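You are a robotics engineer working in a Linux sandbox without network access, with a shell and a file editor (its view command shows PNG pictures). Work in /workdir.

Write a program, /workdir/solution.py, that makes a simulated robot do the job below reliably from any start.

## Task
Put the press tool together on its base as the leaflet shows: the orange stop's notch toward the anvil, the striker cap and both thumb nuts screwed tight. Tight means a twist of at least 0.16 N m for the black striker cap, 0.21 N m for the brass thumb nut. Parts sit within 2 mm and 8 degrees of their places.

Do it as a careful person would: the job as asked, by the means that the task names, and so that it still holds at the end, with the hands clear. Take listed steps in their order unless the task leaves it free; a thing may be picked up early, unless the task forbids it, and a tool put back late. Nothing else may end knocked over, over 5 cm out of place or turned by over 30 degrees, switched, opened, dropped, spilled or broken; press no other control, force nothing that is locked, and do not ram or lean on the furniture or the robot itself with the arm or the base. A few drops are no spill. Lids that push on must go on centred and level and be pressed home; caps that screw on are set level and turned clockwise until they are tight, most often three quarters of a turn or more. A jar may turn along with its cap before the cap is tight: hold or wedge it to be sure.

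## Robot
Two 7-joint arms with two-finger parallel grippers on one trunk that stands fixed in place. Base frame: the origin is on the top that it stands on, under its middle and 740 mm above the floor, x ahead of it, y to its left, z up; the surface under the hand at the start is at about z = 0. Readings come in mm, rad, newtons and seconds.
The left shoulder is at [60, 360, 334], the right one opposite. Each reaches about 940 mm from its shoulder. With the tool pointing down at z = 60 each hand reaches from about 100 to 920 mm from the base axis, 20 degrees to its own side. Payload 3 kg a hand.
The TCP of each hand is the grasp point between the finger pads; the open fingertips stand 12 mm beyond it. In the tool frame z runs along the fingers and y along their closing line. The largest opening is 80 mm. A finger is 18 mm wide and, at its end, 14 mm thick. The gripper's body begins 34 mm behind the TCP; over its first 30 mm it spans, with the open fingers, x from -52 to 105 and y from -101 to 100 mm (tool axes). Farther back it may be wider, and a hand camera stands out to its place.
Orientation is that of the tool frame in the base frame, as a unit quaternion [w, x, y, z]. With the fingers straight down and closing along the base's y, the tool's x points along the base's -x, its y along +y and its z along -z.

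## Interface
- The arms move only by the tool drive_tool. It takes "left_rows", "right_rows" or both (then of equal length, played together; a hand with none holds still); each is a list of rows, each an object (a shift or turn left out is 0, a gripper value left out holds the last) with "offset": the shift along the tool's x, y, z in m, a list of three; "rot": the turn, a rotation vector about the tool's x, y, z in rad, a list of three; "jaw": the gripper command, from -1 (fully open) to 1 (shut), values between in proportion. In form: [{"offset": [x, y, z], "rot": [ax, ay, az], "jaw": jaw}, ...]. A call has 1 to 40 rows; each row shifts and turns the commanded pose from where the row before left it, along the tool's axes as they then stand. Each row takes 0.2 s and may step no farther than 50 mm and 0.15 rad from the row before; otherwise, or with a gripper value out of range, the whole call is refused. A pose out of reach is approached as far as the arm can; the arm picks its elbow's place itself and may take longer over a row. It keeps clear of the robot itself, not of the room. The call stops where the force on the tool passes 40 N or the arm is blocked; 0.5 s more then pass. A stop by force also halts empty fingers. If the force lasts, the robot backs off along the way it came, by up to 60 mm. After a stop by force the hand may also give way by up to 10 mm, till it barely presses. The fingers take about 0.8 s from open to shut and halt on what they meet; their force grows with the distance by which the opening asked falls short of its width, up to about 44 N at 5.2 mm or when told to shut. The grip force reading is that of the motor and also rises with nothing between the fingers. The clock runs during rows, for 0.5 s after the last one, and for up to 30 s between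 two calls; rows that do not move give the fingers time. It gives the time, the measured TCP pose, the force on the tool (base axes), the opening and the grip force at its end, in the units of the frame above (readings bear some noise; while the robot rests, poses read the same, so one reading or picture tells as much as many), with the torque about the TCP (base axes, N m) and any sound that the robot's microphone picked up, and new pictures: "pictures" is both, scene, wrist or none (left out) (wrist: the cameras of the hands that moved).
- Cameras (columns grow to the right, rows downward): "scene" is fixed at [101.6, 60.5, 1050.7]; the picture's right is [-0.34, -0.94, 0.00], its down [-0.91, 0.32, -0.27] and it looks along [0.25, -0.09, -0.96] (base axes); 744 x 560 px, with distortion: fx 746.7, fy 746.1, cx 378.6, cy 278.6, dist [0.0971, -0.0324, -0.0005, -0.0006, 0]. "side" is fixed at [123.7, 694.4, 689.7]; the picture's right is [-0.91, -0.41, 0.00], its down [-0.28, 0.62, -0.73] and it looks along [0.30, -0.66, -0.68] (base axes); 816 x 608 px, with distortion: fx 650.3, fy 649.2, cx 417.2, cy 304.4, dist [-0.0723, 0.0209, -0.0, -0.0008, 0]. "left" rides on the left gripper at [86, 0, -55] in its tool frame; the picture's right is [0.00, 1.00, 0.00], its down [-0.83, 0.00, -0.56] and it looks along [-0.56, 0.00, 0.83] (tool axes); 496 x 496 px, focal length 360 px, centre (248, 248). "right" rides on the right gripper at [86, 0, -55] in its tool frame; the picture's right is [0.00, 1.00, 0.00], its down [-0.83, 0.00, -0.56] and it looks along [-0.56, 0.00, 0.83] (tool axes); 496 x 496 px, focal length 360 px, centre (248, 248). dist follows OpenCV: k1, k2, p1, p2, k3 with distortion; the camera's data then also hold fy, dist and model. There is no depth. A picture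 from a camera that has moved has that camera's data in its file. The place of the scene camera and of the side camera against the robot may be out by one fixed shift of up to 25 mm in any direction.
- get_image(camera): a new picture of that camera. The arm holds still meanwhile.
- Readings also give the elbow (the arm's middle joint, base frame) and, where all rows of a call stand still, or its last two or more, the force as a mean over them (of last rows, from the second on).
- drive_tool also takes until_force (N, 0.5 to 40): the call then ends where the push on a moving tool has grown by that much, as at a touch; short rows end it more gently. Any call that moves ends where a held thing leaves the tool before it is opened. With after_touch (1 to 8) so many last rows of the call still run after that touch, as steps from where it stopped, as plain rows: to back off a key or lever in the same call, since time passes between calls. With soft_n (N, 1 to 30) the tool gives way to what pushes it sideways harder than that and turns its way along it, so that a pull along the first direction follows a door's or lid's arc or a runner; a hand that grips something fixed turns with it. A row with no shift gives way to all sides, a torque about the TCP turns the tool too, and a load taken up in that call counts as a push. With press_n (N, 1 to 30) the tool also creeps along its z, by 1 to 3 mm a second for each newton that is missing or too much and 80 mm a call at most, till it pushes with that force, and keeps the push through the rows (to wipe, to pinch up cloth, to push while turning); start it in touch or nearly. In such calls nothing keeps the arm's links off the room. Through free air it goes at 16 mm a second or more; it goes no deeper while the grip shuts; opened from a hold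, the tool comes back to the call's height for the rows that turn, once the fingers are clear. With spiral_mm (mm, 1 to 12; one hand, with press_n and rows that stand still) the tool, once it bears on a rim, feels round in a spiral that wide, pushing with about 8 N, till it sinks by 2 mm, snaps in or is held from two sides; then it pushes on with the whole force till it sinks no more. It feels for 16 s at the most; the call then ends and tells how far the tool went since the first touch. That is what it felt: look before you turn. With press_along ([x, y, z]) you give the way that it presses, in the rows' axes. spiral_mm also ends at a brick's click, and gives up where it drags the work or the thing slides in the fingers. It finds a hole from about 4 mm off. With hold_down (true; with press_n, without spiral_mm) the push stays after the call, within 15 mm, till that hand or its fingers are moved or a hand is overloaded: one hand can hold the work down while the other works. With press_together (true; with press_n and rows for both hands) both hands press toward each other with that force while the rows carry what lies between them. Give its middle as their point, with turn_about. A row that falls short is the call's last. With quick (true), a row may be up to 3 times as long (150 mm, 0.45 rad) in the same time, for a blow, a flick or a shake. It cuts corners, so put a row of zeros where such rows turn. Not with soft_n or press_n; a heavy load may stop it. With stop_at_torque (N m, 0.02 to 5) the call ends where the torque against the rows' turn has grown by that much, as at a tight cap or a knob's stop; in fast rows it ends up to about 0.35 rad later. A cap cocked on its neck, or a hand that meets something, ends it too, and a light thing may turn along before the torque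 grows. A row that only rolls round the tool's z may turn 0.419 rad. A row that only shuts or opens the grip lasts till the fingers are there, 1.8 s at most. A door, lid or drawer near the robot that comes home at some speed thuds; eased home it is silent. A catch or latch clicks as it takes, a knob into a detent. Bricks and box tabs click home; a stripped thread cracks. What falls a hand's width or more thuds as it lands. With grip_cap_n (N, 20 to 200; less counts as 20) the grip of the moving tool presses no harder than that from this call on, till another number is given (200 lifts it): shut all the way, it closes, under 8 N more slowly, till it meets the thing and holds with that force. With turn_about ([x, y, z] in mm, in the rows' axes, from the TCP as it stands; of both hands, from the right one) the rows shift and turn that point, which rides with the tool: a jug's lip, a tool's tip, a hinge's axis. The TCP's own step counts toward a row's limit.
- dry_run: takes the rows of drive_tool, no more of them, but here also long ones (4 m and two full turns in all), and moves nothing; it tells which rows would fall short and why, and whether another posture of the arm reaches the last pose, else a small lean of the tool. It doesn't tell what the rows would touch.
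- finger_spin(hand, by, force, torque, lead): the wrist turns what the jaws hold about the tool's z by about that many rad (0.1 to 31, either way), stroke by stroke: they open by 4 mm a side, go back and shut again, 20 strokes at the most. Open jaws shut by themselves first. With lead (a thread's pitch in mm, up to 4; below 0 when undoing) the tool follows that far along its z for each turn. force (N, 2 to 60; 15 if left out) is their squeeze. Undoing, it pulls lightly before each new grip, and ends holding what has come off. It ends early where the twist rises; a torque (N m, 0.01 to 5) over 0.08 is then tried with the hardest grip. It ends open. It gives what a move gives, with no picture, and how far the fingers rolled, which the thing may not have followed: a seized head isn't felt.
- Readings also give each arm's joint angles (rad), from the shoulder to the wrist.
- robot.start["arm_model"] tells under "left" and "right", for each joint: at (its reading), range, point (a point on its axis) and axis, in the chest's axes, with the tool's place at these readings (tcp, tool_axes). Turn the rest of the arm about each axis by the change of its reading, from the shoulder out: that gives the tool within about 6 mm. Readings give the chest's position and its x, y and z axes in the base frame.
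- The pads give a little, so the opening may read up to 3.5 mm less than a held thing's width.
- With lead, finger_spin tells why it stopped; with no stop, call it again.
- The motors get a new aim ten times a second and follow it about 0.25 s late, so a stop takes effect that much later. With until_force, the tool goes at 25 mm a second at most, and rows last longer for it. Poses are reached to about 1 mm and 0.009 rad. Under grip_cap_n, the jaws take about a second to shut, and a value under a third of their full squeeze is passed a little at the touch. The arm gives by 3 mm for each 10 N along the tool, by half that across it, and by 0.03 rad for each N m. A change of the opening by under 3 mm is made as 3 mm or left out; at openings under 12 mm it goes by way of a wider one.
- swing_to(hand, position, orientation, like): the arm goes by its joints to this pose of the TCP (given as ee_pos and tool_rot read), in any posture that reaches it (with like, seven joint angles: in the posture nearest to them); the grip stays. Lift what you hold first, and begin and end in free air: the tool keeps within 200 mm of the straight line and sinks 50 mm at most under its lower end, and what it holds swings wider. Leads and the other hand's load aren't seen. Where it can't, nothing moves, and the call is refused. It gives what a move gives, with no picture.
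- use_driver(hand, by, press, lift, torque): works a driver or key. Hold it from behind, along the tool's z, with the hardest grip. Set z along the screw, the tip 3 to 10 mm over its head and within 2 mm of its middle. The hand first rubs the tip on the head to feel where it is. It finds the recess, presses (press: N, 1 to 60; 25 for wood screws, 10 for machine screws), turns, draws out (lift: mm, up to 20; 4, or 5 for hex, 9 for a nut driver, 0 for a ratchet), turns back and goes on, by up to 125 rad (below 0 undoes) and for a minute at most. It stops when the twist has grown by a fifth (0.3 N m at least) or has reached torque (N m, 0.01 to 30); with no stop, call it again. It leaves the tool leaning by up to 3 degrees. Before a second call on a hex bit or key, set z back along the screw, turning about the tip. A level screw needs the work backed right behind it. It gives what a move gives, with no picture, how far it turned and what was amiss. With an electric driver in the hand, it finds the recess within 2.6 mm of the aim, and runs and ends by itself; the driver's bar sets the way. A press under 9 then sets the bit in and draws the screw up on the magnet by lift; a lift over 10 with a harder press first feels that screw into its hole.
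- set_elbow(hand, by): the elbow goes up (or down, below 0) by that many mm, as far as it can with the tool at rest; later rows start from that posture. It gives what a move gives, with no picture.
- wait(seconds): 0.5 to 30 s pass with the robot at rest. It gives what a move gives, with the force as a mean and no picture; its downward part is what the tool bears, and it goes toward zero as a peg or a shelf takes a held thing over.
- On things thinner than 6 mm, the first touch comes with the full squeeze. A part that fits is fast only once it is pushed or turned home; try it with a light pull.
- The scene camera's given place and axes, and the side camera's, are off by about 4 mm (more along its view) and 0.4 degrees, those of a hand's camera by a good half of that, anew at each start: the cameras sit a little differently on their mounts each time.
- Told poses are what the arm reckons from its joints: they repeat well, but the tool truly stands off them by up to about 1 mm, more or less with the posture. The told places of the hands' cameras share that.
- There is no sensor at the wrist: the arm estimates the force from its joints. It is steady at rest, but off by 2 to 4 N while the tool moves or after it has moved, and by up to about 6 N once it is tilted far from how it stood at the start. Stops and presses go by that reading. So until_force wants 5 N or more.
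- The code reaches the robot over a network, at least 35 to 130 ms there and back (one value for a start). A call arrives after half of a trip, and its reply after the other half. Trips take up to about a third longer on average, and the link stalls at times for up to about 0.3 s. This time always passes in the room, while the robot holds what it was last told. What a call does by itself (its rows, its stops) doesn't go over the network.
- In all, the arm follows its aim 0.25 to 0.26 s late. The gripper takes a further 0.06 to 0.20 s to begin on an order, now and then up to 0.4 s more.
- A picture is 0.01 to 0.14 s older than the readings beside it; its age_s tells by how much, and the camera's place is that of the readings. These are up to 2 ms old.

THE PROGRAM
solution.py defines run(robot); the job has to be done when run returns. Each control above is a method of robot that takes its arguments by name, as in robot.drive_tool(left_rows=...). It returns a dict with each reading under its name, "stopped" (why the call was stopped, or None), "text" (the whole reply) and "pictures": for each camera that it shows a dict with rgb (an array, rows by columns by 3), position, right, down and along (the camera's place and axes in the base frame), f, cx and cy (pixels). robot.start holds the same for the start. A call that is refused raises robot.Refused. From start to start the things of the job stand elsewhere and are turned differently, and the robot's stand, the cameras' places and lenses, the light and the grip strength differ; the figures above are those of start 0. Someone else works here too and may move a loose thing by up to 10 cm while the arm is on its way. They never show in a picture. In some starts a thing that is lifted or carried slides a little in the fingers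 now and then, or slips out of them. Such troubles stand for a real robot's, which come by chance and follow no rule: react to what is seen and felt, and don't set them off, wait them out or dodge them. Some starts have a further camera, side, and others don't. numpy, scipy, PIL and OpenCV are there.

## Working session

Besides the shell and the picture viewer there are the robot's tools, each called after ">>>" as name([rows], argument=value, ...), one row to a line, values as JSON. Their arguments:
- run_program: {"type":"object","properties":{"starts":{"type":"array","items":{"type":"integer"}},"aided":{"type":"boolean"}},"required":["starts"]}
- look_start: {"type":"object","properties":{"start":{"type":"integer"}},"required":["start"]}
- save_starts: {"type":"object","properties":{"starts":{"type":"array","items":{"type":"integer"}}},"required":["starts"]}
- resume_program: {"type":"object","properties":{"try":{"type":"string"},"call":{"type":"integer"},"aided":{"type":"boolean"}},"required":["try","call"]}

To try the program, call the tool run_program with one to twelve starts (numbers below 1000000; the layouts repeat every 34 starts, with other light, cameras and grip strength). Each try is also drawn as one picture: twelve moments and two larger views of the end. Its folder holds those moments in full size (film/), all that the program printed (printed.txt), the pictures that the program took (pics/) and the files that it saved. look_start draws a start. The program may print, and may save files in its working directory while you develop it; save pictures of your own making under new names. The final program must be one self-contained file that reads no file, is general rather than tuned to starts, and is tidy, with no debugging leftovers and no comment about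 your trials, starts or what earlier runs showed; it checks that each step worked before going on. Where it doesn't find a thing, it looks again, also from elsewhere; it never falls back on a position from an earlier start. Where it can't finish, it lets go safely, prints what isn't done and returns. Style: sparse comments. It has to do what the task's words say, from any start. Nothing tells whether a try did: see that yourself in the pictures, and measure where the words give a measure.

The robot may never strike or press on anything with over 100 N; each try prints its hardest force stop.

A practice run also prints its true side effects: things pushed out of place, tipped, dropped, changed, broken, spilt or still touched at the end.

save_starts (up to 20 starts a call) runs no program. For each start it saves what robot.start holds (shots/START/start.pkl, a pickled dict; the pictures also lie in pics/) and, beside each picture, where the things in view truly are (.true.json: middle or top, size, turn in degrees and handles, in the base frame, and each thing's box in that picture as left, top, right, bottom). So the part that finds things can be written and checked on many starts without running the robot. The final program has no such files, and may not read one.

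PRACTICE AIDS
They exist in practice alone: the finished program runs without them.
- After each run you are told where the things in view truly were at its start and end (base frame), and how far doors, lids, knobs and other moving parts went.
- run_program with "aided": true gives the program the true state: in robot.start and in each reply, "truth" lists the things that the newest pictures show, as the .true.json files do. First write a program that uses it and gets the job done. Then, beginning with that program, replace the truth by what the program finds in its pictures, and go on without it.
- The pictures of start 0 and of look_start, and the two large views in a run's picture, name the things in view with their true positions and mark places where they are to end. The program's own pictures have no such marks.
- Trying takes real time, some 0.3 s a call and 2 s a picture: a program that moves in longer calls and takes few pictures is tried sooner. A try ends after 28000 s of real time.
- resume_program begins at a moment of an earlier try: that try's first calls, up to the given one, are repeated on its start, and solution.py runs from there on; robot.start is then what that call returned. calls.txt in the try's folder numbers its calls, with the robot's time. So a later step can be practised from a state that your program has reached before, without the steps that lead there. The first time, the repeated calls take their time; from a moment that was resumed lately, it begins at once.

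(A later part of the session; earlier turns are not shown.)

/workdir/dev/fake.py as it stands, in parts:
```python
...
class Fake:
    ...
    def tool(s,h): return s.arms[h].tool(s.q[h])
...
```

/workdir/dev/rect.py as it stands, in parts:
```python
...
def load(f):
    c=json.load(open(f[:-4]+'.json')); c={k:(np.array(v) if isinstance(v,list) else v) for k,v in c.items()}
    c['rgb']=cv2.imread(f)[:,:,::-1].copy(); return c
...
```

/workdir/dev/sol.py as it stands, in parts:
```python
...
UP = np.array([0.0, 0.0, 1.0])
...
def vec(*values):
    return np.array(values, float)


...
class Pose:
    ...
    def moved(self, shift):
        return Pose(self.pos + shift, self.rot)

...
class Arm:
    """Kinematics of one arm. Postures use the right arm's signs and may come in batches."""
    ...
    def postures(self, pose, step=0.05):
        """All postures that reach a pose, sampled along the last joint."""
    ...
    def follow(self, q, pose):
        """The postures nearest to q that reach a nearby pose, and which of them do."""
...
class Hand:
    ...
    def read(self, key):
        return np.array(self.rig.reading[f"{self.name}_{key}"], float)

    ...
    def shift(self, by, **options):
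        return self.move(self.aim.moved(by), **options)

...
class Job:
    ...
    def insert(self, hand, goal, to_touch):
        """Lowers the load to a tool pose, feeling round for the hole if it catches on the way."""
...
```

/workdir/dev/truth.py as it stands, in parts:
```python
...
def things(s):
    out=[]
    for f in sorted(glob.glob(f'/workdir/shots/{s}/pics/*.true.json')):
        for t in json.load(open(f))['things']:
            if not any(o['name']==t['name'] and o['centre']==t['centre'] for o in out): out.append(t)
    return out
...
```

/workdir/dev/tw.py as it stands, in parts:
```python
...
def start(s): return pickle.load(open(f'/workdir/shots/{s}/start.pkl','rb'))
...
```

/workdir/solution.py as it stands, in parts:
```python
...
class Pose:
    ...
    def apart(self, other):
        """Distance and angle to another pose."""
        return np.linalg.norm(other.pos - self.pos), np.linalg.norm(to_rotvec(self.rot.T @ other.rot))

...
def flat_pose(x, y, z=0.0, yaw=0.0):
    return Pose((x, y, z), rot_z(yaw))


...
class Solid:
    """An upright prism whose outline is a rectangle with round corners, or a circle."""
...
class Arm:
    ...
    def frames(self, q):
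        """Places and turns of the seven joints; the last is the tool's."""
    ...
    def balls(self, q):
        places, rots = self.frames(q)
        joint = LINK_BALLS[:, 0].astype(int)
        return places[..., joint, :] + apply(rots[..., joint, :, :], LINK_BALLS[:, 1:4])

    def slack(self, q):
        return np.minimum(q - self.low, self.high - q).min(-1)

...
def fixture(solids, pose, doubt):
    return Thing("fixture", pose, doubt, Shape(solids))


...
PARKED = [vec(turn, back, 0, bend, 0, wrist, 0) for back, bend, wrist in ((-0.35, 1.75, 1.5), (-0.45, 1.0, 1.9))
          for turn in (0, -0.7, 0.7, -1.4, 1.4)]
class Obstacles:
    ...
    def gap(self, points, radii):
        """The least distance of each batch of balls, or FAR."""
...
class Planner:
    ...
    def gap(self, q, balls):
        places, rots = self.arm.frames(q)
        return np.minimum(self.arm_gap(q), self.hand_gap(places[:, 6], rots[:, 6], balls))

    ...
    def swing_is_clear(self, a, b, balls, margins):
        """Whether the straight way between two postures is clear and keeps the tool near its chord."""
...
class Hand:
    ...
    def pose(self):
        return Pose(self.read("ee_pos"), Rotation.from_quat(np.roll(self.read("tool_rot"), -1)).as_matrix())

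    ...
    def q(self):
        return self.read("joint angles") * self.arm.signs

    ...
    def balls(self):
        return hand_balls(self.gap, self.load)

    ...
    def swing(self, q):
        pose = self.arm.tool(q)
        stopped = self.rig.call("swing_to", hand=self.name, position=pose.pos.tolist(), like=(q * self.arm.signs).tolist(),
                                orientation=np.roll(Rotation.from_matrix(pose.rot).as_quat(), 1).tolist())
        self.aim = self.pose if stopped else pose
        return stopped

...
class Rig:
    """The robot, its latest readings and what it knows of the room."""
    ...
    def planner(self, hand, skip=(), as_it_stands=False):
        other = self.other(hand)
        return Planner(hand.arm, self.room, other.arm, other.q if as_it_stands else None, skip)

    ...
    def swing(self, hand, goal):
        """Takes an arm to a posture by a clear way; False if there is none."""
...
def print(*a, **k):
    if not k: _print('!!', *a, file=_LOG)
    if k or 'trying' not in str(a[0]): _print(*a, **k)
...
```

```bash
cd /workdir; cat dev/build.py; cat dev/ed.py; cat dev/fake.py; cat dev/blind.py; cat > dev/swingtest.py <<'E'

import pickle
def _sv(arm,q):
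    places,rots=arm.frames(q)
    axes=np.stack([rots[i,:,1 if i%2 else 2] for i in range(7)])
    return np.linalg.svd(np.c_[np.cross(axes,places[6]-places)/1000,axes])[1][-1]
def run(robot):
    rig=Rig(robot); left,hand=rig.hands; rng=np.random.default_rng(3); out=[]
    rig.room.things.append(fixture([Solid(600,900,1,0,200)],flat_pose(800,0),0.))
    rig.room.back_wall=650
    rig.swing(left,PARKED[3])
    P=rig.planner(hand,as_it_stands=True); balls=hand.balls(); n=0
    while n<320:
        q0=hand.q; q=q0+rng.normal(0,rng.choice([.25,.5,.9]),7)*(.6,.4,.8,.4,1.3,.7,.8)
        if n%3==0: q[5]=rng.uniform(-.52,.3)
        if hand.arm.slack(q)<.03 or q[3]<1.2: continue
        T=hand.arm.tool(q)
        if T.rot[2,2]>-.55 or not 250<T.pos[2]<480 or abs(q[2])>1.7: continue
        m=P.gap(np.array([q0,q]),balls)
        if m[1]<12 or not P.swing_is_clear(q0,q,balls,m): continue
        t0=rig.reading['time']; st=hand.swing(q); n+=1
        out.append((q0,q,hand.q,st,hand.pose.apart(T),rig.reading['time']-t0,rig.reading.get('text','')[:300]))
        pickle.dump(out,open('swings.pkl','wb'))
        if st and not st.startswith('refused'): print(n,st)
E
python3 dev/build.py dev/swingtest.py; cp solution.py /tmp/st.py
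```

```text
import glob,sys
def text(skip=()): return ''.join(open(f).read() for f in sorted(glob.glob('/workdir/src/*.py')) if not any(k in f for k in skip))
if __name__=='__main__':
    t=text()
    open('/workdir/dev/sol.py','w').write(t)
    if len(sys.argv)>1:
        for f in sys.argv[1:]:
            if f!='final': t+='\n'+open(f).read()
        open('/workdir/solution.py','w').write(t)
def sub(p,*pairs):
    p='/workdir/'+p; s=open(p).read()
    for a,b in pairs:
        assert s.count(a)==1,(p,a,s.count(a))
        s=s.replace(a,b)
    open(p,'w').write(s)
def between(p,a,b,new):
    p='/workdir/'+p; s=open(p).read(); i=s.index(a); j=s.index(b,i) if b else len(s)
    open(p,'w').write(s[:i]+new+s[j:])
# stand-in for the robot: kinematics, flat-shaded pictures, grasping; no contact physics
from tw import *
COL={'base':(185,185,172),'anvil':(190,150,50),'nut':(190,150,50),'dowel':(190,190,178),'stop':(230,110,25),'collar':(30,32,30),'cap':(34,34,36),'spring':(35,55,95),'stripper':(205,205,190),'plate':(170,25,20),'punch':(190,190,178),'block':(160,120,78),'rack':(150,112,75),'leaflet':(210,208,195)}
def rawtruth(n):
    T=things(n)
    for run in glob.glob(f'/workdir/runs/01[1-3]_start{n+34}'):
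        for f in glob.glob(run+'/rec/*.pkl'):
            for t in pickle.load(open(f,'rb'))[3] or []:
                if not any(o['name']==t['name'] and np.linalg.norm(np.subtract(o['centre'],t['centre']))<5 for o in T): T.append(t)
    if n in LEAF and not any('press tool leaflet'==t['name'] for t in T): T.append({'name':'press tool leaflet','centre':[*LEAF[n],133],'yaw':-90})
    return T
def world(n):
    R=[t for t in rawtruth(n) if t['name'] in KIND]; W=true_things(R)
    for t,r in zip(W,R):
        if t.kind=='plate' and r.get('tilt'):
            rest=[o for o in W if o.kind in('rack','stop')]; best=None
            ring=np.concatenate([SHAPES['plate'].solids[0].outline(4.0)[0]*k for k in(1,.6,.2)])
            for a in np.arange(0,6.28,.05):
                rot=from_rotvec(np.radians(r['tilt'])*vec(np.cos(a),np.sin(a),0))@rot_z(np.radians(r['yaw'])); P=Pose(r['centre']-rot@(10*UP),rot); pts=P(ring)
                e=abs(pts[:,2].min())+abs(min([o.shape.distance(o.pose.inverse()(pts)).min() for o in rest]+[9]))
                if best is None or e<best[0]: best=e,P
            t.pose=best[1]
    if not any(t.kind=='block' for t in W):
        a,b=[t for t in W if t.kind=='dowel']; W.append(Thing('block',flat_pose(*a.pose((46,0,0))[:2],0,a.pose.yaw)))
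    return W
class Fake:
    class Refused(Exception): pass
    def __init__(s,n,hook=None):
        s.start=dict(start(n)); s.r={k:v for k,v in s.start.items() if k!='pictures'}; s.wall=WALL[n]; s.W=world(n); s.hook=hook
        s.arms={h:Arm(s.start['arm_model'][h],s.start['chest position']) for h in('left','right')}
        s.q={h:np.array(s.start[h+'_joint angles'])*s.arms[h].signs for h in s.arms}; s.swings=0; s.held={}; s.turned={}; s.worst=99
        s.base=[t for t in s.W if t.kind=='base'][0]
        s.start['pictures']={h:s.get_image(h)['pictures'][h] for h in s.arms}
    def tool(s,h): return s.arms[h].tool(s.q[h])
    def reply(s,stopped=None):
        for h,a in s.arms.items():
            P=s.tool(h); s.r[h+'_ee_pos']=P.pos; s.r[h+'_tool_rot']=np.roll(Rotation.from_matrix(P.rot).as_quat(),1); s.r[h+'_joint angles']=s.q[h]*a.signs
            if h in s.held: s.held[h][0].pose=P@s.held[h][1]
        if s.hook: s.hook(s)
        return dict(s.r,stopped=stopped)
    def swing_to(s,hand,position,orientation,like):
        s.q[hand]=np.array(like)*s.arms[hand].signs; s.swings+=1; return s.reply()
    def floor(s,t):
        l=s.base.pose.inverse()(t.pose.pos)
        for seat in leaflet_seats():
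            if seat.kind==t.kind and np.linalg.norm((l-seat.pose.pos)[:2])<3:
                return seat.pose.pos[2]+(max(seat.drops[0]-s.turned.get(t,0)*THREAD_LEAD,0) if seat.torque else 0),seat
        return 0,None
    def jaw(s,h,gap):
        P=s.tool(h)
        if gap<5 and h not in s.held:
            for t in sorted(s.W,key=lambda t:t.kind!='cap'):
                if t.kind in GRIPS:
                    pts=P(np.array([(x,y,z) for y in np.arange(-40,40,.25) for x,z in((0,0),(0,5),(0,10),(-6,8),(6,8))]))
                    ins=(t.shape.distance(t.pose.inverse()(pts))<0).reshape(-1,5).any(1)
                    if ins.any() and abs(np.flatnonzero(ins).mean()-160)<16: s.held[h]=t,P.inverse()@t.pose; s.r[h+'_finger_gap']=ins.sum()/4-1.2; s.r[h+'_grip_force']=30; return
        elif gap>5 and h in s.held:
            t=s.held.pop(h)[0]; t.pose=flat_pose(*t.pose.pos[:2],s.floor(t)[0],t.pose.yaw)
        if h not in s.held: s.r[h+'_finger_gap']=gap
    def drive_tool(s,left_rows=None,right_rows=None,**kw):
        h='left' if left_rows else 'right'; a=s.arms[h]; P=s.tool(h); s.r[h+'_torque']=[0,0,0]
        for row in left_rows or right_rows:
            turn=np.array(row.get('rot',(0,0,0)),float)
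            if np.linalg.norm(turn)>(.15 if np.abs(turn[:2]).max()>1e-9 else .419) or np.linalg.norm(row.get('offset',0))>.05: raise s.Refused('row too long')
            Q=P@Pose(np.array(row.get('offset',(0,0,0)))*1000,from_rotvec(turn)); stop=None
            if h in s.held:
                t,rel=s.held[h]; z,seat=s.floor(t); low=(Q@rel).pos[2]-z
                if seat and seat.torque and -(P.rot@turn)[2]>.01 and low<12:
                    if z<=seat.pose.pos[2]:
                        s.r[h+'_torque']=[0,0,.45]
                        if 'stop_at_torque' in kw: return s.reply('torque')
                    s.turned[t]=s.turned.get(t,0)-(P.rot@turn)[2]
                elif low<0 and 'until_force' in kw: Q=Q.moved(-low*UP); stop='force'
            P=Q; s.q[h]=a.follow(s.q[h][None],P)[0][0]; s.reply()
            if 'jaw' in row: s.jaw(h,40*(1-row['jaw']))
            if stop: return s.reply(stop)
        return s.reply()
    def get_image(s,camera):
        C=s.tool(camera)@CAMERA_MOUNT; im=np.full((992,992,3),(190,180,165),np.uint8); inv=C.inverse()
        def px(p):
            l=inv(p); return np.int32(np.clip(l[:,:2]/np.maximum(l[:,2:],5)*720+495.5,-9000,9000)*16),l[:,2].min()>5
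        for x in range(-110,740,50):
            for y in range(s.wall,1000,50):
                u,ok=px(np.array([(x,y,0),(x+50,y,0),(x+50,y+50,0),(x,y+50,0)],float))
                if ok: cv2.fillConvexPoly(im,u,(125,140,118),8,4)
        for t,so in sorted([(t,so) for t in s.W for so in t.shape.solids],key=lambda a:(a[0].pose((0,0,a[1].z1 if a[1].z1<100 else 60 if a[1].z1<110 else 121))[2]+a[0].shape.height*.01)):
            ring=so.outline(2.0)[0]; top,ok=px(t.pose(ring+so.z1*UP)); z0=so.z0
            if t.kind=='base' and z0==24: z0=max([24]+[o.pose.pos[2]+o.shape.height for o in s.W if o.kind=='collar' and np.linalg.norm((o.pose.pos-t.pose(so.centre))[:2])<3 and o.pose.pos[2]<30])
            cut=max(z0,(24 if s.floor(t)[1] else 20 if t.kind=='dowel' and abs(t.pose.pos[2]-6)<1 else 0)-t.pose.pos[2]) if t.kind in('anvil','dowel') else z0
            bot,ok2=px(t.pose(ring+cut*UP))
            if ok and ok2:
                c=np.array(COL[t.kind],float); k=.8 if so.z1<100 else .72
                cv2.fillConvexPoly(im,cv2.convexHull(np.r_[top,bot]),tuple(c*k),8,4); cv2.fillConvexPoly(im,top,tuple(c*(1 if so.z1<100 else 1.15)),8,4)
                for pts,_ in t.shape.marks:
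                    if abs(pts[0,2]-so.z1)<.1: cv2.fillPoly(im,[px(t.pose(pts))[0]],tuple(c*.7),8,4)
        rgb=cv2.resize(im,(496,496),interpolation=cv2.INTER_AREA)
        truth=[{'name':[k for k,v in KIND.items() if v==t.kind][0],'centre':t.middle,'tilt':round(np.degrees(t.pose.tilt))} for t in s.W]
        return {'pictures':{camera:dict(rgb=rgb,f=360.,cx=248.,cy=248.,position=C.pos,right=C.rot[:,0],down=C.rot[:,1],along=C.rot[:,2])},'truth':truth}
    def wait(s,**kw): return s.reply()
# planning only: true things, no pictures
import sys,os,time; sys.path[:0]=['/workdir/dev','/workdir']
from fake import *
os.makedirs("/tmp/dry/x",exist_ok=True); os.chdir("/tmp/dry/x")
import fake, solution as S, io, contextlib
def blind(n,hook=None):
    d=f'/tmp/dry/b{n}'; os.makedirs(d,exist_ok=True); S._LOG=open(d+'/log.txt','w',buffering=1)
    Fake.get_image=lambda s,camera:{'pictures':{camera:None}}
    f=Fake(n,hook)
    class P:
        tool=None
        def without(s,*a): return s
    def pic(h,data=None): p=P(); p.tool=h.pose; return p
    S.Hand.picture=pic
    def stock(job):
        job.room.right_wall=f.wall+0.; job.room.back_wall=690. if n in(4,13,27,28) else 740.
        job.room.things=[S.Thing(t.kind,S.Pose(t.pose.pos,t.pose.rot),2.5) for t in f.W]
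        for l in job.room.of('leaflet'): l.doubt=12.; job.room.things.append(S.leaflet_stand(l))
        job.base.doubt=1.
        for h in job.rig.hands: h.shift(max(370-h.pose.pos[2],0)*UP)
    S.Job.take_stock=stock; S.Job.find_base=lambda *a:True; S.Job.find_part=lambda *a,**k:True; S.Job.find_load=lambda *a:True; S.Job.inspect=lambda *a:None
    S.Job.gone=lambda *a:[]; S.Job.height_over_seat=lambda j,p,s,e:e; S.Job.refit_near=lambda *a:None
    def hopeless(j,*a): raise S.Hopeless('search')
    S.Job.find_near=S.Job.find_lost=hopeless
    t=time.time(); out=io.StringIO()
    with contextlib.redirect_stdout(out): S.run(f)
    L=open(d+'/log.txt').read()
    import re
    costs=[sum(map(float,re.findall(r'leg\(\w+ ([\d.]+)',l)))+float(re.search(r'grip\([\d.]+ ([\d.]+)',l)[1]) for l in L.split('\n') if l.startswith('> pick')]
    print(n,'%.0fs'%(time.time()-t),'swings',f.swings,'rests',L.count('> put_down'),'picks',L.count('> pick'),'worst %.1f'%max(costs),'refused',L.count('REFUSED'),out.getvalue().replace('\n',' | ')[-300:],flush=True)
if __name__=='__main__':
    os.makedirs('/tmp/dry/x',exist_ok=True); os.chdir('/tmp/dry/x')
    for n in sys.argv[1:]: blind(int(n))
```

>>> run_program(starts=[2], aided=true)

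```text
start 2: the program ran to its end; ended at 467 s after 321 calls; force stops 0; side effects: none; picture: runs/016_start2/film.png
truly, at the start (base frame, mm): press tool base middle [352.0, -446.0, 61.0], turned -84.0 degrees; brass anvil middle [383.0, -632.0, 11.0], turned -88.0 degrees; steel dowel middle [335.0, -699.0, 23.0], turned -115.0 degrees; steel dowel middle [319.0, -736.0, 23.0], turned -115.0 degrees; orange back stop middle [461.0, -294.0, 6.0], turned 58.0 degrees; black stop collar middle [210.0, -375.0, 13.0], turned -154.0 degrees; blue die spring middle [134.0, -632.0, 16.0], turned -75.0 degrees; black stop collar middle [469.0, -589.0, 13.0], turned 97.0 degrees; blue die spring middle [465.0, -402.0, 16.0], turned -81.0 degrees; silver stripper plate middle [237.0, -140.0, 18.0], turned -88.0 degrees; red top plate middle [410.0, -269.0, 18.0], turned 174.0 degrees; steel punch middle [105.0, -743.0, 34.0], turned 52.0 degrees; black striker cap middle [486.0, -724.0, 16.0], turned -35.0 degrees; brass thumb nut middle [133.0, -456.0, 8.0], turned -130.0 degrees; brass thumb nut middle [220.0, -446.0, 8.0], turned -27.0 degrees; yellow flat plunger middle [368.0, 37.0, 21.0], turned -90.0 degrees
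truly, at the end (base frame, mm): press tool base middle [352.0, -446.0, 61.0], turned -84.0 degrees; brass anvil middle [383.0, -632.0, 11.0], turned -88.0 degrees; steel dowel middle [335.0, -699.0, 23.0], turned -115.0 degrees; steel dowel middle [319.0, -736.0, 23.0], turned -115.0 degrees; orange back stop middle [461.0, -294.0, 6.0], turned 58.0 degrees; black stop collar middle [210.0, -375.0, 13.0], turned -154.0 degrees; blue die spring middle [134.0, -632.0, 16.0], turned -75.0 degrees; black stop collar middle [469.0, -589.0, 13.0], turned 97.0 degrees; blue die spring middle [465.0, -402.0, 16.0], turned -81.0 degrees; silver stripper plate middle [237.0, -140.0, 18.0], turned -88.0 degrees; red top plate middle [410.0, -269.0, 18.0], turned 174.0 degrees; steel punch middle [105.0, -743.0, 34.0], turned 52.0 degrees; black striker cap middle [486.0, -724.0, 16.0], turned -35.0 degrees; brass thumb nut middle [133.0, -456.0, 8.0], turned -130.0 degrees; brass thumb nut middle [220.0, -446.0, 8.0], turned -27.0 degrees; red flat plunger middle [368.0, 153.0, 21.0], turned -90.0 degrees
```

```bash
cd /workdir; cat > /tmp/an.py <<'E'
import sys,re,glob; sys.path.insert(0,'/workdir/dev')
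from fake import *
np.set_printoptions(precision=2,suppress=True,linewidth=200)
S0=start(2); arm=Arm(S0['arm_model']['right'],S0['chest position'])
def sv(q):
    places,rots=arm.frames(q)
    axes=np.stack([rots[i,:,1 if i%2 else 2] for i in range(7)])
    return np.linalg.svd(np.c_[np.cross(axes,places[6]-places)/1000,axes])[1][-1]
D=pickle.load(open(glob.glob('runs/016_start2/**/swings.pkl',recursive=True)[0],'rb'))
print(len(D), D[0][-1])
for lo,hi in ((0,.02),(.02,.04),(.04,.06),(.06,.08),(.08,.1),(.1,.12),(.12,.14),(.14,.16),(.16,.18),(.18,.2),(.2,.3)):
    R=[d for d in D if lo<=sv(d[1])<hi]; ok=[d for d in R if not d[3]]
    dev=np.array([np.abs(d[2]-d[1]).max() for d in ok])
    if R: print(lo,hi,len(R),'refused',len(R)-len(ok),'dev pct',np.percentile(dev,(10,50,75,90,100)) if len(ok) else '')
for d in D:
    if d[3] or np.abs(d[2]-d[1]).max()>.5: print(d[0],d[1],d[2] if not d[3] else d[3][:30],'sv %.3f %.3f'%(sv(d[1]),sv(d[2])))
E
python3 /tmp/an.py | head -90
```

```text
320 time: 8.3
left_ee_pos: [139.7, -101.6, 625.6]
left_tool_rot: [0.091, 0.64, 0.759, -0.077]
left_ft_force: [2.0, -0.4, -1.2]
left_torque: [-0.11, 0.43, 0.04]
left_finger_gap: 80.0
left_grip_force: 0.1
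left_joint angles: [1.365, -0.349, 0.026, 1.747, 0.012, 1.503, -0.009]
left_elbow: [52.0, 389.1, 659.
0 0.02 27 refused 0 dev pct [0.02 0.07 0.13 0.2  0.27]
0.02 0.04 52 refused 0 dev pct [0.02 0.04 0.08 0.17 0.43]
0.04 0.06 59 refused 0 dev pct [0.01 0.02 0.04 0.07 0.36]
0.06 0.08 54 refused 0 dev pct [0.01 0.04 0.07 0.13 0.46]
0.08 0.1 45 refused 2 dev pct [0.01 0.03 0.05 0.09 0.15]
0.1 0.12 35 refused 1 dev pct [0.01 0.02 0.05 0.07 0.09]
0.12 0.14 25 refused 0 dev pct [0.01 0.02 0.04 0.06 0.07]
0.14 0.16 13 refused 0 dev pct [0.01 0.02 0.03 0.04 0.06]
0.16 0.18 7 refused 0 dev pct [0.01 0.02 0.03 0.05 0.07]
0.18 0.2 3 refused 1 dev pct [0.02 0.06 0.08 0.1  0.1 ]
[ 0.22 -0.61  1.18  2.72  2.15 -0.14 -0.45] [ 0.26 -0.65  0.64  2.66  2.42 -0.27 -0.27] refused: it found no way there sv 0.093 0.069
[ 0.19 -0.72  1.12  2.96  0.9   0.04  0.35] [ 0.24 -0.65  0.43  2.61  0.63  0.36  0.93] refused: it found no way there sv 0.198 0.098
[ 0.57  0.01 -0.35  2.54 -1.26 -0.3  -0.72] [ 1.27 -0.08 -0.45  2.31  0.27  0.28 -0.62] refused: it found no way there sv 0.107 0.024
[ 0.26 -0.62  0.37  2.86 -0.37  0.02 -0.91] [ 0.5  -0.37  0.69  2.7   1.17  0.14 -0.51] refused: it found no way there sv 0.090 0.111
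```

```bash
cd /workdir; sed -n '/#36 /,/#70 /p' runs/015_start70/log.txt | cut -c1-210; sed -n '/#34 /,/#62 /p' runs/015_start90/log.txt | cut -c1-210
```

```text
  #36 t90.0 swing l [ 160.5 -142.8  203. ] F [-0.4  2.9  1.4] Tz 0.02 gap 80.0 0.0   
  #37 pic left
< inspect -> None <stripper [ 235.9 -140.7   18. ] tilt 0 s0.57 sh0.57 n389 t0.85 c0.14 err [-1.1 -0.7  0. ] true tilt 0> <stripper [ 236.6 -140.4   16.7] tilt 0 s0.51 sh0.80 n390 t0.80 c0.14 err [-0.4 -0.4 -1.
< direct_pick -> [leg(right 0.6 gap 52) grip(30 0.0 askew 0.0) leg(right 3.2 gap 38)] 0.6s
> pick <anvil [ 384.1 -631.4   11. ] tilt 0 s0.54 sh0.54 n260 t0.92 c0.01 err [1.1 0.6 0. ] true tilt 0> leg(right 0.6 gap 52) grip(30 0.0 askew 0.0) leg(right 3.2 gap 38)
  #38 t92.8 drive r [ 528.5 -360.2  625.7] F [ 0.  -0.4 -2.2] Tz 0.05 gap 51.9 0.0   
  #39 t96.3 swing l [528.9 358.9 626. ] F [-1.4 -0.7  1.6] Tz 0.08 gap 80.0 0.0   
  #40 t98.7 swing r [ 383.5 -632.1   84. ] F [ 1.3 -0.7 -1.3] Tz 0.1 gap 51.9 0.0   
  #41 pic right
< find_part -> True <anvil [ 382.9 -631.5   11. ] tilt 0 s0.87 sh0.87 n92 t0.95 c0.02 err [-0.1  0.5  0. ] true tilt 0> 0.1s
  #42 t100.3 drive r [ 383.1 -631.1   48.6] F [-0.1 -1.  -0.6] Tz 0.12 gap 51.9 0.1   
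  #43 t101.8 drive r [ 382.6 -631.9   24.1] F [ 0.7 -1.1  0.2] Tz 0.15 gap 51.9 0.1 {'until_force': 12}  
  #44 pic right
< find_part -> True <anvil [ 382.8 -631.6   11. ] tilt 0 s0.77 sh0.77 n96 t0.85 c0.00 err [-0.2  0.4  0. ] true tilt 0> 0.1s
  #45 t103.2 drive r [ 382.5 -631.9   24.3] F [ 0.4 -1.2  0.1] Tz 0.13 gap 29.3 40.2   
  #46 t104.4 drive r [ 383.4 -630.9   83.9] F [ 1.4 -1.  -1.9] Tz 0.17 gap 29.3 39.8   
> deliver right seat:anvil
  #47 t106.1 swing r [ 383.7 -631.3  135.4] F [ 1.2 -0.1 -2.8] Tz 0.0 gap 29.3 39.8   
  #48 t108.7 swing r [ 498.9 -528.4  144.1] F [ 0.7 -1.1 -1.1] Tz 0.29 gap 29.3 40.3   
  #49 REFUSED swing_to it found no way there; nothing moved [ 350.9 -444.6  118. ] [0.36, 0.24, -0.74, 2.49, -2.79, -0.5, 0.26]
  #50 REFUSED swing_to it found no way there; nothing moved [ 350.9 -444.6  118. ] [0.36, 0.24, -0.74, 2.49, -2.79, -0.5, 0.26]
  #51 REFUSED swing_to it found no way there; nothing moved [ 350.9 -444.6  118. ] [0.36, 0.24, -0.74, 2.49, -2.79, -0.5, 0.26]
  #52 REFUSED swing_to it found no way there; nothing moved [ 348.4 -429.7  135.1] [0.11, 0.13, -0.51, 2.53, -2.79, -0.5, 0.13]
!! the right arm finds no clear way; trying again
> recover
  #53 t110.7 wait r [ 499.  -528.4  144.2] F [ 0.8 -0.8 -1.2] Tz 0.29 gap 29.3 40.0 {'seconds': 1.0}  
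  #54 t113.1 drive r [ 499.2 -528.2  189.1] F [ 0.1 -0.6 -2.2] Tz 0.13 gap 29.3 39.9 {'until_force': 20}  
> deliver right seat:anvil
  #55 REFUSED swing_to it found no way there; nothing moved [ 479.1 -428.6  148.3] [0.1, 0.11, -0.54, 2.59, -1.84, -0.21, -0.16]
  #56 REFUSED swing_to it found no way there; nothing moved [ 479.1 -428.6  148.3] [0.1, 0.11, -0.54, 2.59, -1.84, -0.21, -0.16]
  #57 REFUSED swing_to it found no way there; nothing moved [ 479.1 -428.6  148.3] [0.1, 0.11, -0.54, 2.59, -1.84, -0.21, -0.16]
  #58 REFUSED swing_to it found no way there; nothing moved [ 479.1 -428.6  148.3] [0.1, 0.11, -0.54, 2.59, -1.84, -0.21, -0.16]
!! the right arm finds no clear way; trying again
> recover
  #59 t115.6 wait r [ 499.2 -528.5  189. ] F [ 0.3 -0.8 -2.2] Tz 0.14 gap 29.3 40.6 {'seconds': 1.0}  
> deliver right seat:anvil
> put_down right
< direct_pick -> [leg(right 0.8 gap 52) grip(30 2.3 askew 0.0) leg(right 1.5 gap 38)] 1.6s
  #60 t119.5 swing r [ 249.4 -610.6   84.2] F [ 0.7 -2.8 -2. ] Tz 0.14 gap 29.3 40.2   
  #61 t120.6 drive r [ 250.3 -610.    49.6] F [ 0.5 -2.  -1.1] Tz 0.19 gap 29.3 40.2   
  #62 t122.6 drive r [ 250.3 -610.1   24.3] F [ 0.2 -1.4 -0.7] Tz 0.14 gap 29.3 39.1 {'until_force': 7} the force on the tool changed by as much as was asked; the c 
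  #63 t123.5 drive r [ 250.3 -610.1   24.2] F [ 0.3 -1.7 -1.5] Tz 0.14 gap 44.1 0.0   
  #64 t124.7 drive r [ 250.  -610.2   84.3] F [ 0.8 -1.1 -2.6] Tz 0.11 gap 44.1 0.0   
< direct_pick -> [leg(right 0.8 gap 52) grip(30 2.3 askew 0.0) leg(right 1.5 gap 38)] 1.6s
> pick <anvil [ 250.  -610.3    0. ]> leg(right 0.8 gap 52) grip(30 2.3 askew 0.0) leg(right 1.5 gap 38)
  #65 t127.2 drive r [ 250.1 -610.5   84.2] F [ 0.5 -1.  -3. ] Tz 0.07 gap 52.2 0.0   
  #66 t129.4 swing r [ 257.9 -639.5   74.7] F [ 0.9 -1.  -1.1] Tz 0.2 gap 52.2 0.0   
  #67 pic right
< find_part -> True <anvil [ 250.1 -609.8   11. ] tilt 0 s0.89 sh0.89 n84 t0.99 c0.00 err [0.1 0.2 0. ] true tilt 0> 0.1s
  #68 t130.9 drive r [ 251.1 -613.5   51. ] F [ 2.8 -1.1 -0.6] Tz 0.31 gap 52.2 0.0   
  #69 t132.5 drive r [ 251.1 -613.3   26.3] F [ 2.8 -2.  -0.5] Tz 0.21 gap 52.2 0.1 {'until_force': 12}  
  #70 pic right
  #34 t98.0 swing r [ 528.7 -360.   625.5] F [ 0.8 -0.8 -0.2] Tz 0.07 gap 80.1 0.1   
  #35 t100.8 swing l [ 200.2 -108.2  135.7] F [ 0.7 -0.1  0.7] Tz 0.11 gap 51.9 0.1   
  #36 t101.9 swing l [ 201.2 -108.2   84.5] F [-1.1 -0.3  1.9] Tz 0.13 gap 51.9 0.1   
  #37 pic left
< find_part -> True <anvil [ 202.1 -109.3   11. ] tilt 0 s0.89 sh0.89 n92 t0.94 c0.00 err [ 0.1 -0.3  0. ] true tilt 0> 0.1s
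  #38 t103.6 drive l [ 202.4 -109.9   49.1] F [-0.4 -1.   0.5] Tz 0.11 gap 51.9 0.1   
  #39 t105.2 drive l [ 202.3 -109.8   24.1] F [ 0.2 -0.4  1.9] Tz 0.03 gap 51.9 0.1 {'until_force': 12}  
  #40 pic left
< find_part -> True <anvil [ 202.3 -109.9   11. ] tilt 0 s0.96 sh0.96 n83 t0.79 c0.00 err [ 0.3 -0.9  0. ] true tilt 0> 0.1s
  #41 t106.8 drive l [ 202.4 -109.7   24.2] F [ 0.4 -0.3  2.1] Tz 0.03 gap 29.4 42.2   
  #42 t108.0 drive l [ 202.6 -109.1   83.8] F [-0.4 -1.1 -0.7] Tz -0.11 gap 29.4 41.6   
> deliver left seat:anvil
  #43 t110.4 swing l [ 210.9 -129.2   94.3] F [-0.8 -0.6 -0.2] Tz 0.03 gap 29.4 41.7   
  #44 t112.3 swing l [232.4 -79.   86. ] F [-0.5  0.6 -0.7] Tz -0.07 gap 29.4 42.6   
  #45 REFUSED swing_to it found no way there; nothing moved [201.1 103.5 118. ] [0.22, 0.27, 0.98, 2.54, 2.67, -0.5, -0.75]
  #46 REFUSED swing_to it found no way there; nothing moved [201.1 103.5 118. ] [0.22, 0.27, 0.98, 2.54, 2.67, -0.5, -0.75]
  #47 REFUSED swing_to it found no way there; nothing moved [201.1 103.5 118. ] [0.22, 0.27, 0.98, 2.54, 2.67, -0.5, -0.75]
  #48 REFUSED swing_to it found no way there; nothing moved [201.1 103.5 118. ] [0.22, 0.27, 0.98, 2.54, 2.67, -0.5, -0.75]
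!! the left arm finds no clear way; trying again
> recover
  #49 t114.8 wait r [ 528.8 -358.7  625.6] F [ 1.2  0.1 -0.4] Tz 0.05 gap 80.1 0.0 {'seconds': 1.0}  
  #50 t117.2 drive l [232.4 -79.5 131.7] F [-0.4 -0.1 -1.7] Tz 0.12 gap 29.4 42.3 {'until_force': 20}  
> deliver left seat:anvil
  #51 REFUSED swing_to it found no way there; nothing moved [233.8 -74.3 131. ] [0.69, 0.27, 0.72, 2.44, 1.81, -0.23, 0.36]
  #52 REFUSED swing_to it found no way there; nothing moved [219.8 -96.  134.6] [0.8, 0.28, 0.66, 2.42, 1.76, -0.23, 0.61]
  #53 REFUSED swing_to it found no way there; nothing moved [283.8 -80.6 131.6] [0.87, 0.3, 0.46, 2.37, 1.8, -0.23, 0.66]
  #54 REFUSED swing_to it found no way there; nothing moved [136.7 -30.7 143. ] [0.47, 0.36, 1.13, 2.4, 2.28, -0.51, 0.3]
!! the left arm finds no clear way; trying again
> recover
  #55 t121.0 wait r [ 528.8 -358.7  625.6] F [ 1.2  0.1 -0.5] Tz 0.04 gap 80.1 0.1 {'seconds': 1.0}  
  #56 t123.4 drive l [232.8 -79.7 176.9] F [ 0.4 -0.7 -1.3] Tz -0.27 gap 29.4 42.0 {'until_force': 20}  
> deliver left seat:anvil
> put_down left
< direct_pick -> [leg(right 0.5 gap 52) grip(30 0.0 askew 0.0) leg(right 1.9 gap 38)] 0.3s
  #57 t125.7 swing l [400.1 165.4  83.6] F [ 0.  -1.3 -0.8] Tz -0.01 gap 29.4 42.3   
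  #58 t127.0 drive l [399.9 165.2  48.8] F [-1.  -0.6 -0.8] Tz 0.03 gap 29.4 41.7   
  #59 t129.1 drive l [400.  165.   24.1] F [0.  1.3 0.6] Tz 0.02 gap 29.4 42.4 {'until_force': 7} the force on the tool changed by as much as was asked; the c 
  #60 t130.1 drive l [399.9 165.   24. ] F [-0.1  1.   0.6] Tz 0.04 gap 43.5 0.0   
  #61 t131.3 drive l [399.6 165.4  84.6] F [-0.9  0.4 -0.6] Tz 0.03 gap 43.5 0.1   
< direct_pick -> [leg(right 0.5 gap 52) grip(30 0.0 askew 0.0) leg(right 1.9 gap 38)] 0.5s
> pick <anvil [400. 165.   0.]> leg(right 0.5 gap 52) grip(30 0.0 askew 0.0) leg(right 1.9 gap 38)
  #62 t133.8 drive r [ 528.9 -360.   625.6] F [-0.1 -0.2 -0.5] Tz 0.08 gap 51.9 0.1   
```

```bash
cd /workdir; cat > dev/swingtest.py <<'E'

import pickle
def run(robot):
    S0=pickle.load(open('/workdir/shots/2/start.pkl','rb'))
    robot.start.setdefault('arm_model',S0['arm_model'])
    rig=Rig(robot); hand,other=rig.hands; rng=np.random.default_rng(3); out=[]
    hand.shift(200*UP)
    rig.room.things.append(fixture([Solid(600,900,1,0,200)],flat_pose(800,0),0.))
    rig.room.back_wall=650; rig.room.right_wall=-300
    P=rig.planner(hand,as_it_stands=True); balls=hand.balls(); n=0
    while n<400:
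        q0=hand.q; q=q0+rng.normal(0,rng.choice([.15,.3,.6]),7)*(.6,.4,.8,.4,1.5,.7,.8)
        if n%3==0: q[5]=rng.uniform(-.52,.3)
        if hand.arm.slack(q)<.03 or q[3]<1.2: continue
        T=hand.arm.tool(q)
        if T.rot[2,2]>-.75 or not 250<T.pos[2]<430 or abs(q[2])>1.5 or q[3]>2.8: continue
        m=P.gap(np.array([q0,q]),balls)
        if m[1]<12 or not P.swing_is_clear(q0,q,balls,m): continue
        t0=rig.reading['time']; st=hand.swing(q); n+=1
        out.append((q0,q,hand.q,st,hand.pose.apart(T),rig.reading['time']-t0,hand.gap))
        pickle.dump(out,open('swings.pkl','wb'))
        if st and not st.startswith('refused'): print(n,st)
E
python3 dev/build.py dev/swingtest.py; sed -n 40,46p runs/015_start90/calls.txt
```

```text
40 105.4 s get_image
41 106.8 s drive_tool
42 108.0 s drive_tool
43 110.4 s swing_to
44 112.3 s swing_to
45 114.8 s wait
46 117.2 s drive_tool
```

>>> resume_program(try="015_start90", call=42, aided=true)

```text
start 90: the program ran to its end; ended at 709 s after 401 calls; force stops 0; side effects: none; picture: runs/017_start90/film.png
truly, at the start (base frame, mm): press tool base middle [201.0, 104.0, 61.0], turned -180.0 degrees; brass anvil middle [202.0, -109.0, 11.0], turned 82.0 degrees; steel dowel middle [447.0, -251.0, 23.0], turned -65.0 degrees; steel dowel middle [464.0, -287.0, 23.0], turned -65.0 degrees; orange back stop middle [158.0, 261.0, 6.0], turned -109.0 degrees; black stop collar middle [347.0, -117.0, 13.0], turned -45.0 degrees; blue die spring middle [207.0, -221.0, 16.0], turned 172.0 degrees; black stop collar middle [439.0, 13.0, 13.0], turned -89.0 degrees; blue die spring middle [197.0, -59.0, 16.0], turned -168.0 degrees; silver stripper plate middle [298.0, 300.0, 18.0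], turned -84.0 degrees; red top plate middle [417.0, 367.0, 17.0], turned -179.0 degrees; steel punch middle [69.0, -113.0, 34.0], turned 51.0 degrees; black striker cap middle [357.0, 72.0, 16.0], turned -81.0 degrees; brass thumb nut middle [384.0, -42.0, 8.0], turned -84.0 degrees; brass thumb nut middle [315.0, -26.0, 8.0], turned -65.0 degrees; press tool leaflet middle [598.0, 66.0, 133.0], turned -90.0 degrees
truly, at the end (base frame, mm): press tool base middle [201.0, 104.0, 61.0], turned -180.0 degrees; brass anvil middle [234.0, 869.0, 11.0], turned 69.0 degrees; steel dowel middle [447.0, -251.0, 23.0], turned -65.0 degrees; steel dowel middle [464.0, -287.0, 23.0], turned -65.0 degrees; orange back stop middle [158.0, 261.0, 6.0], turned -109.0 degrees; black stop collar middle [347.0, -117.0, 13.0], turned -45.0 degrees; blue die spring middle [207.0, -221.0, 16.0], turned 172.0 degrees; black stop collar middle [439.0, 13.0, 13.0], turned -89.0 degrees; blue die spring middle [197.0, -59.0, 16.0], turned -168.0 degrees; silver stripper plate middle [298.0, 300.0, 18.0], turned -84.0 degrees; red top plate middle [417.0, 367.0, 17.0], turned -179.0 degrees; steel punch middle [69.0, -113.0, 34.0], turned 51.0 degrees; black striker cap middle [357.0, 72.0, 16.0], turned -81.0 degrees; brass thumb nut middle [384.0, -42.0, 8.0], turned -84.0 degrees; brass thumb nut middle [315.0, -26.0, 8.0], turned -65.0 degrees
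267 stopped (left hand): the held thing left the tool; the commanded pose is now the measured one
```

```bash
cd /workdir; cat > /tmp/an.py <<'E'
import sys,re,glob; sys.path.insert(0,'/workdir/dev')
from fake import *
np.set_printoptions(precision=2,suppress=True,linewidth=200)
S0=start(2); arm=Arm(S0['arm_model']['left'],S0['chest position'])
D=pickle.load(open(glob.glob('runs/017_start90/**/swings.pkl',recursive=True)[0],'rb'))
print(len(D), 'refused loaded',sum(1 for d in D[:266] if d[3]), 'empty', sum(1 for d in D[267:] if d[3]))
rows=[]
for i,d in enumerate(D[:266]):
    q=d[0]+np.linspace(0,1,15)[:,None]*(d[1]-d[0]); pl,ro=arm.frames(q); up=ro[:,6,2]   # world z in tool axes
    ang=lambda a,b:np.arccos(np.clip((a*b).sum(-1),-1,1))
    t=ang(up,vec(0,0,-1)); rows.append((i,bool(d[3]),t[0],t[-1],t.max(),ang(up[0],up[-1]),ang(up,up[0]).max(),ang(ro[0,6,:,2],ro[-1,6,:,2]),np.abs(d[1]-d[0]).max(),np.abs(d[2]-d[1]).max()*(not d[3]),d[5]))
R=np.array(rows,float)
print('i ref t0 t1 tmax d_end d_max dz dq dev time')
print(R[R[:,1]>0][:45]); ok=R[R[:,1]==0]; print(ok[np.argsort(-ok[:,6])[:15]]); print(ok[np.argsort(-ok[:,4])[:8]])
E
python3 /tmp/an.py | head -90
```

```text
400 refused loaded 4 empty 0
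i ref t0 t1 tmax d_end d_max dz dq dev time
[[ 54.     1.     0.47   0.72   0.72   0.25   0.25   0.3    0.55   0.     0.  ]
 [ 58.     1.     0.7    0.69   0.72   0.02   0.04   0.19   0.66   0.     0.  ]
 [ 78.     1.     0.69   0.66   0.69   1.07   1.07   0.35   0.81   0.     0.  ]
 [241.     1.     0.71   0.69   0.71   0.57   0.57   0.4    0.62   0.     0.  ]]
[[145.     0.     0.7    0.54   0.7    1.21   1.21   0.48   1.27   0.03   3.7 ]
 [143.     0.     0.63   0.65   0.65   0.99   0.99   0.22   0.95   0.04   2.2 ]
 [114.     0.     0.65   0.68   0.68   0.97   0.97   0.04   0.97   0.01   2.4 ]
 [119.     0.     0.39   0.68   0.68   0.68   0.68   0.72   0.71   0.03   1.8 ]
 [  0.     0.     0.     0.67   0.67   0.67   0.67   0.67   1.23   0.16   2.6 ]
 [189.     0.     0.46   0.61   0.61   0.64   0.64   0.49   0.87   0.01   2.1 ]
 [261.     0.     0.45   0.71   0.71   0.63   0.63   0.64   0.8    0.01   2.1 ]
 [217.     0.     0.72   0.7    0.72   0.62   0.62   0.36   0.9    0.06   2.  ]
 [ 72.     0.     0.18   0.72   0.72   0.61   0.61   0.65   0.58   0.02   1.8 ]
 [214.     0.     0.62   0.39   0.62   0.56   0.56   0.29   0.56   0.03   1.7 ]
 [207.     0.     0.67   0.7    0.7    0.56   0.56   0.07   0.8    0.01   1.9 ]
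 [264.     0.     0.61   0.71   0.71   0.54   0.54   0.14   0.99   0.01   2.2 ]
 [ 53.     0.     0.64   0.47   0.64   0.54   0.54   0.17   0.54   0.02   1.8 ]
 [131.     0.     0.4    0.64   0.64   0.53   0.53   0.41   0.39   0.05   2.3 ]
 [ 93.     0.     0.45   0.72   0.72   0.53   0.53   0.72   0.63   0.02   2.4 ]]
[[163.     0.     0.72   0.5    0.72   0.26   0.26   0.22   0.21   0.03   1.1 ]
 [174.     0.     0.71   0.72   0.72   0.2    0.2    0.41   0.55   0.04   2.4 ]
 [203.     0.     0.67   0.72   0.72   0.07   0.07   0.14   0.15   0.01   1.8 ]
 [150.     0.     0.72   0.67   0.72   0.16   0.16   0.1    0.17   0.04   1.  ]
 [ 94.     0.     0.72   0.69   0.72   0.09   0.09   0.11   0.13   0.07   1.  ]
 [204.     0.     0.72   0.71   0.72   0.43   0.43   0.17   0.73   0.02   1.9 ]
 [ 73.     0.     0.72   0.69   0.72   0.25   0.25   0.24   0.25   0.01   1.2 ]
 [ 98.     0.     0.69   0.72   0.72   0.24   0.24   0.05   0.17   0.07   1.8 ]]
```

```bash
cd /workdir; cat > dev/swingtest.py <<'E'

import pickle
np.set_printoptions(precision=2,suppress=True,linewidth=200)
def run(robot):
    S0=pickle.load(open('/workdir/shots/2/start.pkl','rb'))
    robot.start.setdefault('arm_model',S0['arm_model'])
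    rig=Rig(robot); hand,other=rig.hands; arm=hand.arm
    q0=hand.q; print('start',q0,hand.pose.pos,'tilt',np.arccos(-hand.pose.rot[2,2]))
    def attempt(name,q,back=q0):
        st=hand.swing(q); T=arm.tool(q)
        print(name,q,T.pos.round(),'tilt %.2f'%np.arccos(-T.rot[2,2]),'REFUSED' if st else ('ok',np.abs(hand.q-q).max().round(2)),hand.gap)
        if not st:
            st=hand.swing(back)
            if st: print('   back refused')
    g=np.array([0.69, 0.27, 0.72, 2.44, 1.81, -0.23, 0.36])*arm.signs
    attempt('goal',g)
    for s in (.2,.4,.6,.8): attempt('part %.1f'%s,q0+s*(g-q0))
    def up(q,dz):
        for k in range(int(dz/10)): q=arm.follow(q[None],arm.tool(q).moved(10*UP))[0][0]
        return q
    for dz in (20,50,100,150): attempt('up %d'%dz,up(g,dz))
    T=arm.tool(g); al=arm.postures(T,.1); al=al[arm.slack(al)>.1]
    for q in al[np.argsort(np.abs(al-q0).sum(1))[[0,3,8]]]: attempt('other posture',q)
    for dz in (50,100,150):
        s=up(q0,dz); print('from',dz,hand.swing(s)); attempt('both up %d'%dz,up(g,dz),s); attempt('goal low',g,s)
E
python3 dev/build.py dev/swingtest.py
```

```text
(no output)
```

>>> resume_program(try="015_start90", call=46, aided=true)

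```text
start 90: the program ran to its end; ended at 201 s after 39 calls; force stops 0; side effects: none; picture: runs/018_start90/film.png
truly, at the start (base frame, mm): press tool base middle [201.0, 104.0, 61.0], turned -180.0 degrees; brass anvil middle [202.0, -109.0, 11.0], turned 82.0 degrees; steel dowel middle [447.0, -251.0, 23.0], turned -65.0 degrees; steel dowel middle [464.0, -287.0, 23.0], turned -65.0 degrees; orange back stop middle [158.0, 261.0, 6.0], turned -109.0 degrees; black stop collar middle [347.0, -117.0, 13.0], turned -45.0 degrees; blue die spring middle [207.0, -221.0, 16.0], turned 172.0 degrees; black stop collar middle [439.0, 13.0, 13.0], turned -89.0 degrees; blue die spring middle [197.0, -59.0, 16.0], turned -168.0 degrees; silver stripper plate middle [298.0, 300.0, 18.0], turned -84.0 degrees; red top plate middle [417.0, 367.0, 17.0], turned -179.0 degrees; steel punch middle [69.0, -113.0, 34.0], turned 51.0 degrees; black striker cap middle [357.0, 72.0, 16.0], turned -81.0 degrees; brass thumb nut middle [384.0, -42.0, 8.0], turned -84.0 degrees; brass thumb nut middle [315.0, -26.0, 8.0], turned -65.0 degrees; press tool leaflet middle [598.0, 66.0, 133.0], turned -90.0 degrees
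truly, at the end (base frame, mm): press tool base middle [201.0, 104.0, 61.0], turned -180.0 degrees; brass anvil middle [224.0, -169.0, 11.0], turned 132.0 degrees; steel dowel middle [447.0, -251.0, 23.0], turned -65.0 degrees; steel dowel middle [464.0, -287.0, 23.0], turned -65.0 degrees; orange back stop middle [158.0, 261.0, 6.0], turned -109.0 degrees; black stop collar middle [347.0, -117.0, 13.0], turned -45.0 degrees; blue die spring middle [207.0, -221.0, 16.0], turned 172.0 degrees; black stop collar middle [439.0, 13.0, 13.0], turned -89.0 degrees; blue die spring middle [197.0, -59.0, 16.0], turned -168.0 degrees; silver stripper plate middle [298.0, 300.0, 18.0], turned -84.0 degrees; red top plate middle [417.0, 367.0, 17.0], turned -179.0 degrees; steel punch middle [69.0, -113.0, 34.0], turned 51.0 degrees; black striker cap middle [357.0, 72.0, 16.0], turned -81.0 degrees; brass thumb nut middle [384.0, -42.0, 8.0], turned -84.0 degrees; brass thumb nut middle [315.0, -26.0, 8.0], turned -65.0 degrees; wooden pin block middle [466.0, -292.0, 10.0], turned -65.0 degrees
start [-1.11  0.15 -0.2   2.57 -0.88  0.13 -0.49] [229.6 -99.8 137.6] tilt 0.3701500737918836
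goal [-0.69  0.27 -0.72  2.44 -1.81 -0.23 -0.36] [236. -75. 134.] tilt 0.43 ('ok', np.float64(0.02)) 0.0
part 0.2 [-1.02  0.17 -0.3   2.54 -1.06  0.06 -0.46] [ 237. -103.  139.] tilt 0.42 ('ok', np.float64(0.06)) 0.0
part 0.4 [-0.94  0.2  -0.4   2.52 -1.25 -0.02 -0.44] [ 243. -102.  139.] tilt 0.45 ('ok', np.float64(0.02)) 0.0
part 0.6 [-0.86  0.22 -0.51  2.49 -1.44 -0.09 -0.41] [245. -97. 138.] tilt 0.47 ('ok', np.float64(0.03)) 0.0
part 0.8 [-0.77  0.25 -0.61  2.47 -1.62 -0.16 -0.39] [243. -87. 136.] tilt 0.46 ('ok', np.float64(0.02)) 0.0
up 20 [-0.4   0.32 -1.02  2.38 -1.98 -0.33 -0.13] [236. -75. 154.] tilt 0.43 ('ok', np.float64(0.01)) 0.0
up 50 [-0.18  0.34 -1.24  2.33 -2.14 -0.43  0.07] [235. -75. 185.] tilt 0.43 ('ok', np.float64(0.02)) 0.0
up 100 [ 0.06  0.38 -1.5   2.25 -2.29 -0.56  0.25] [235. -74. 236.] tilt 0.43 ('ok', np.float64(0.05)) 0.0
up 150 [ 0.21  0.42 -1.68  2.18 -2.36 -0.69  0.35] [235. -74. 287.] tilt 0.43 ('ok', np.float64(1.56)) 0.0
other posture [-1.02  0.19 -0.38  2.55 -1.45 -0.13 -0.78] [236. -75. 134.] tilt 0.43 ('ok', np.float64(0.02)) 0.0
other posture [-0.79  0.19 -0.6   2.62 -1.12 -0.17 -1.08] [236. -75. 134.] tilt 0.43 ('ok', np.float64(0.04)) 0.0
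other posture [-0.78  0.16 -0.52  2.72 -0.56 -0.18 -1.58] [236. -75. 134.] tilt 0.43 ('ok', np.float64(0.02)) 0.0
from 50 None
both up 50 [-0.18  0.34 -1.24  2.33 -2.14 -0.43  0.07] [235. -75. 185.] tilt 0.43 ('ok', np.float64(0.02)) 0.0
goal low [-0.69  0.27 -0.72  2.44 -1.81 -0.23 -0.36] [236. -75. 134.] tilt 0.43 ('ok', np.float64(0.01)) 0.0
from 100 None
both up 100 [ 0.06  0.38 -1.5   2.25 -2.29 -0.56  0.25] [235. -74. 236.] tilt 0.43 ('ok', np.float64(0.03)) 0.0
goal low [-0.69  0.27 -0.72  2.44 -1.81 -0.23 -0.36] [236. -75. 134.] tilt 0.43 ('ok', np.float64(0.05)) 0.0
from 150 None
both up 150 [ 0.21  0.42 -1.68  2.18 -2.36 -0.69  0.35] [235. -74. 287.] tilt 0.43 ('ok', np.float64(1.56)) 0.0
goal low [-0.69  0.27 -0.72  2.44 -1.81 -0.23 -0.36] [236. -75. 134.] tilt 0.43 ('ok', np.float64(0.02)) 0.0
```

```bash
cd /workdir; python3 - <<'E'
s=open('dev/swingtest.py').read()
s=s.replace("    q0=hand.q; print(","    hand.shift(50*UP); print(hand.swing(np.array([-1.11,0.15,-0.2,2.57,-0.88,0.13,-0.49])))\n    q0=hand.q; print(")
open('dev/swingtest.py','w').write(s)
E
python3 dev/build.py dev/swingtest.py
```

```text
(no output)
```

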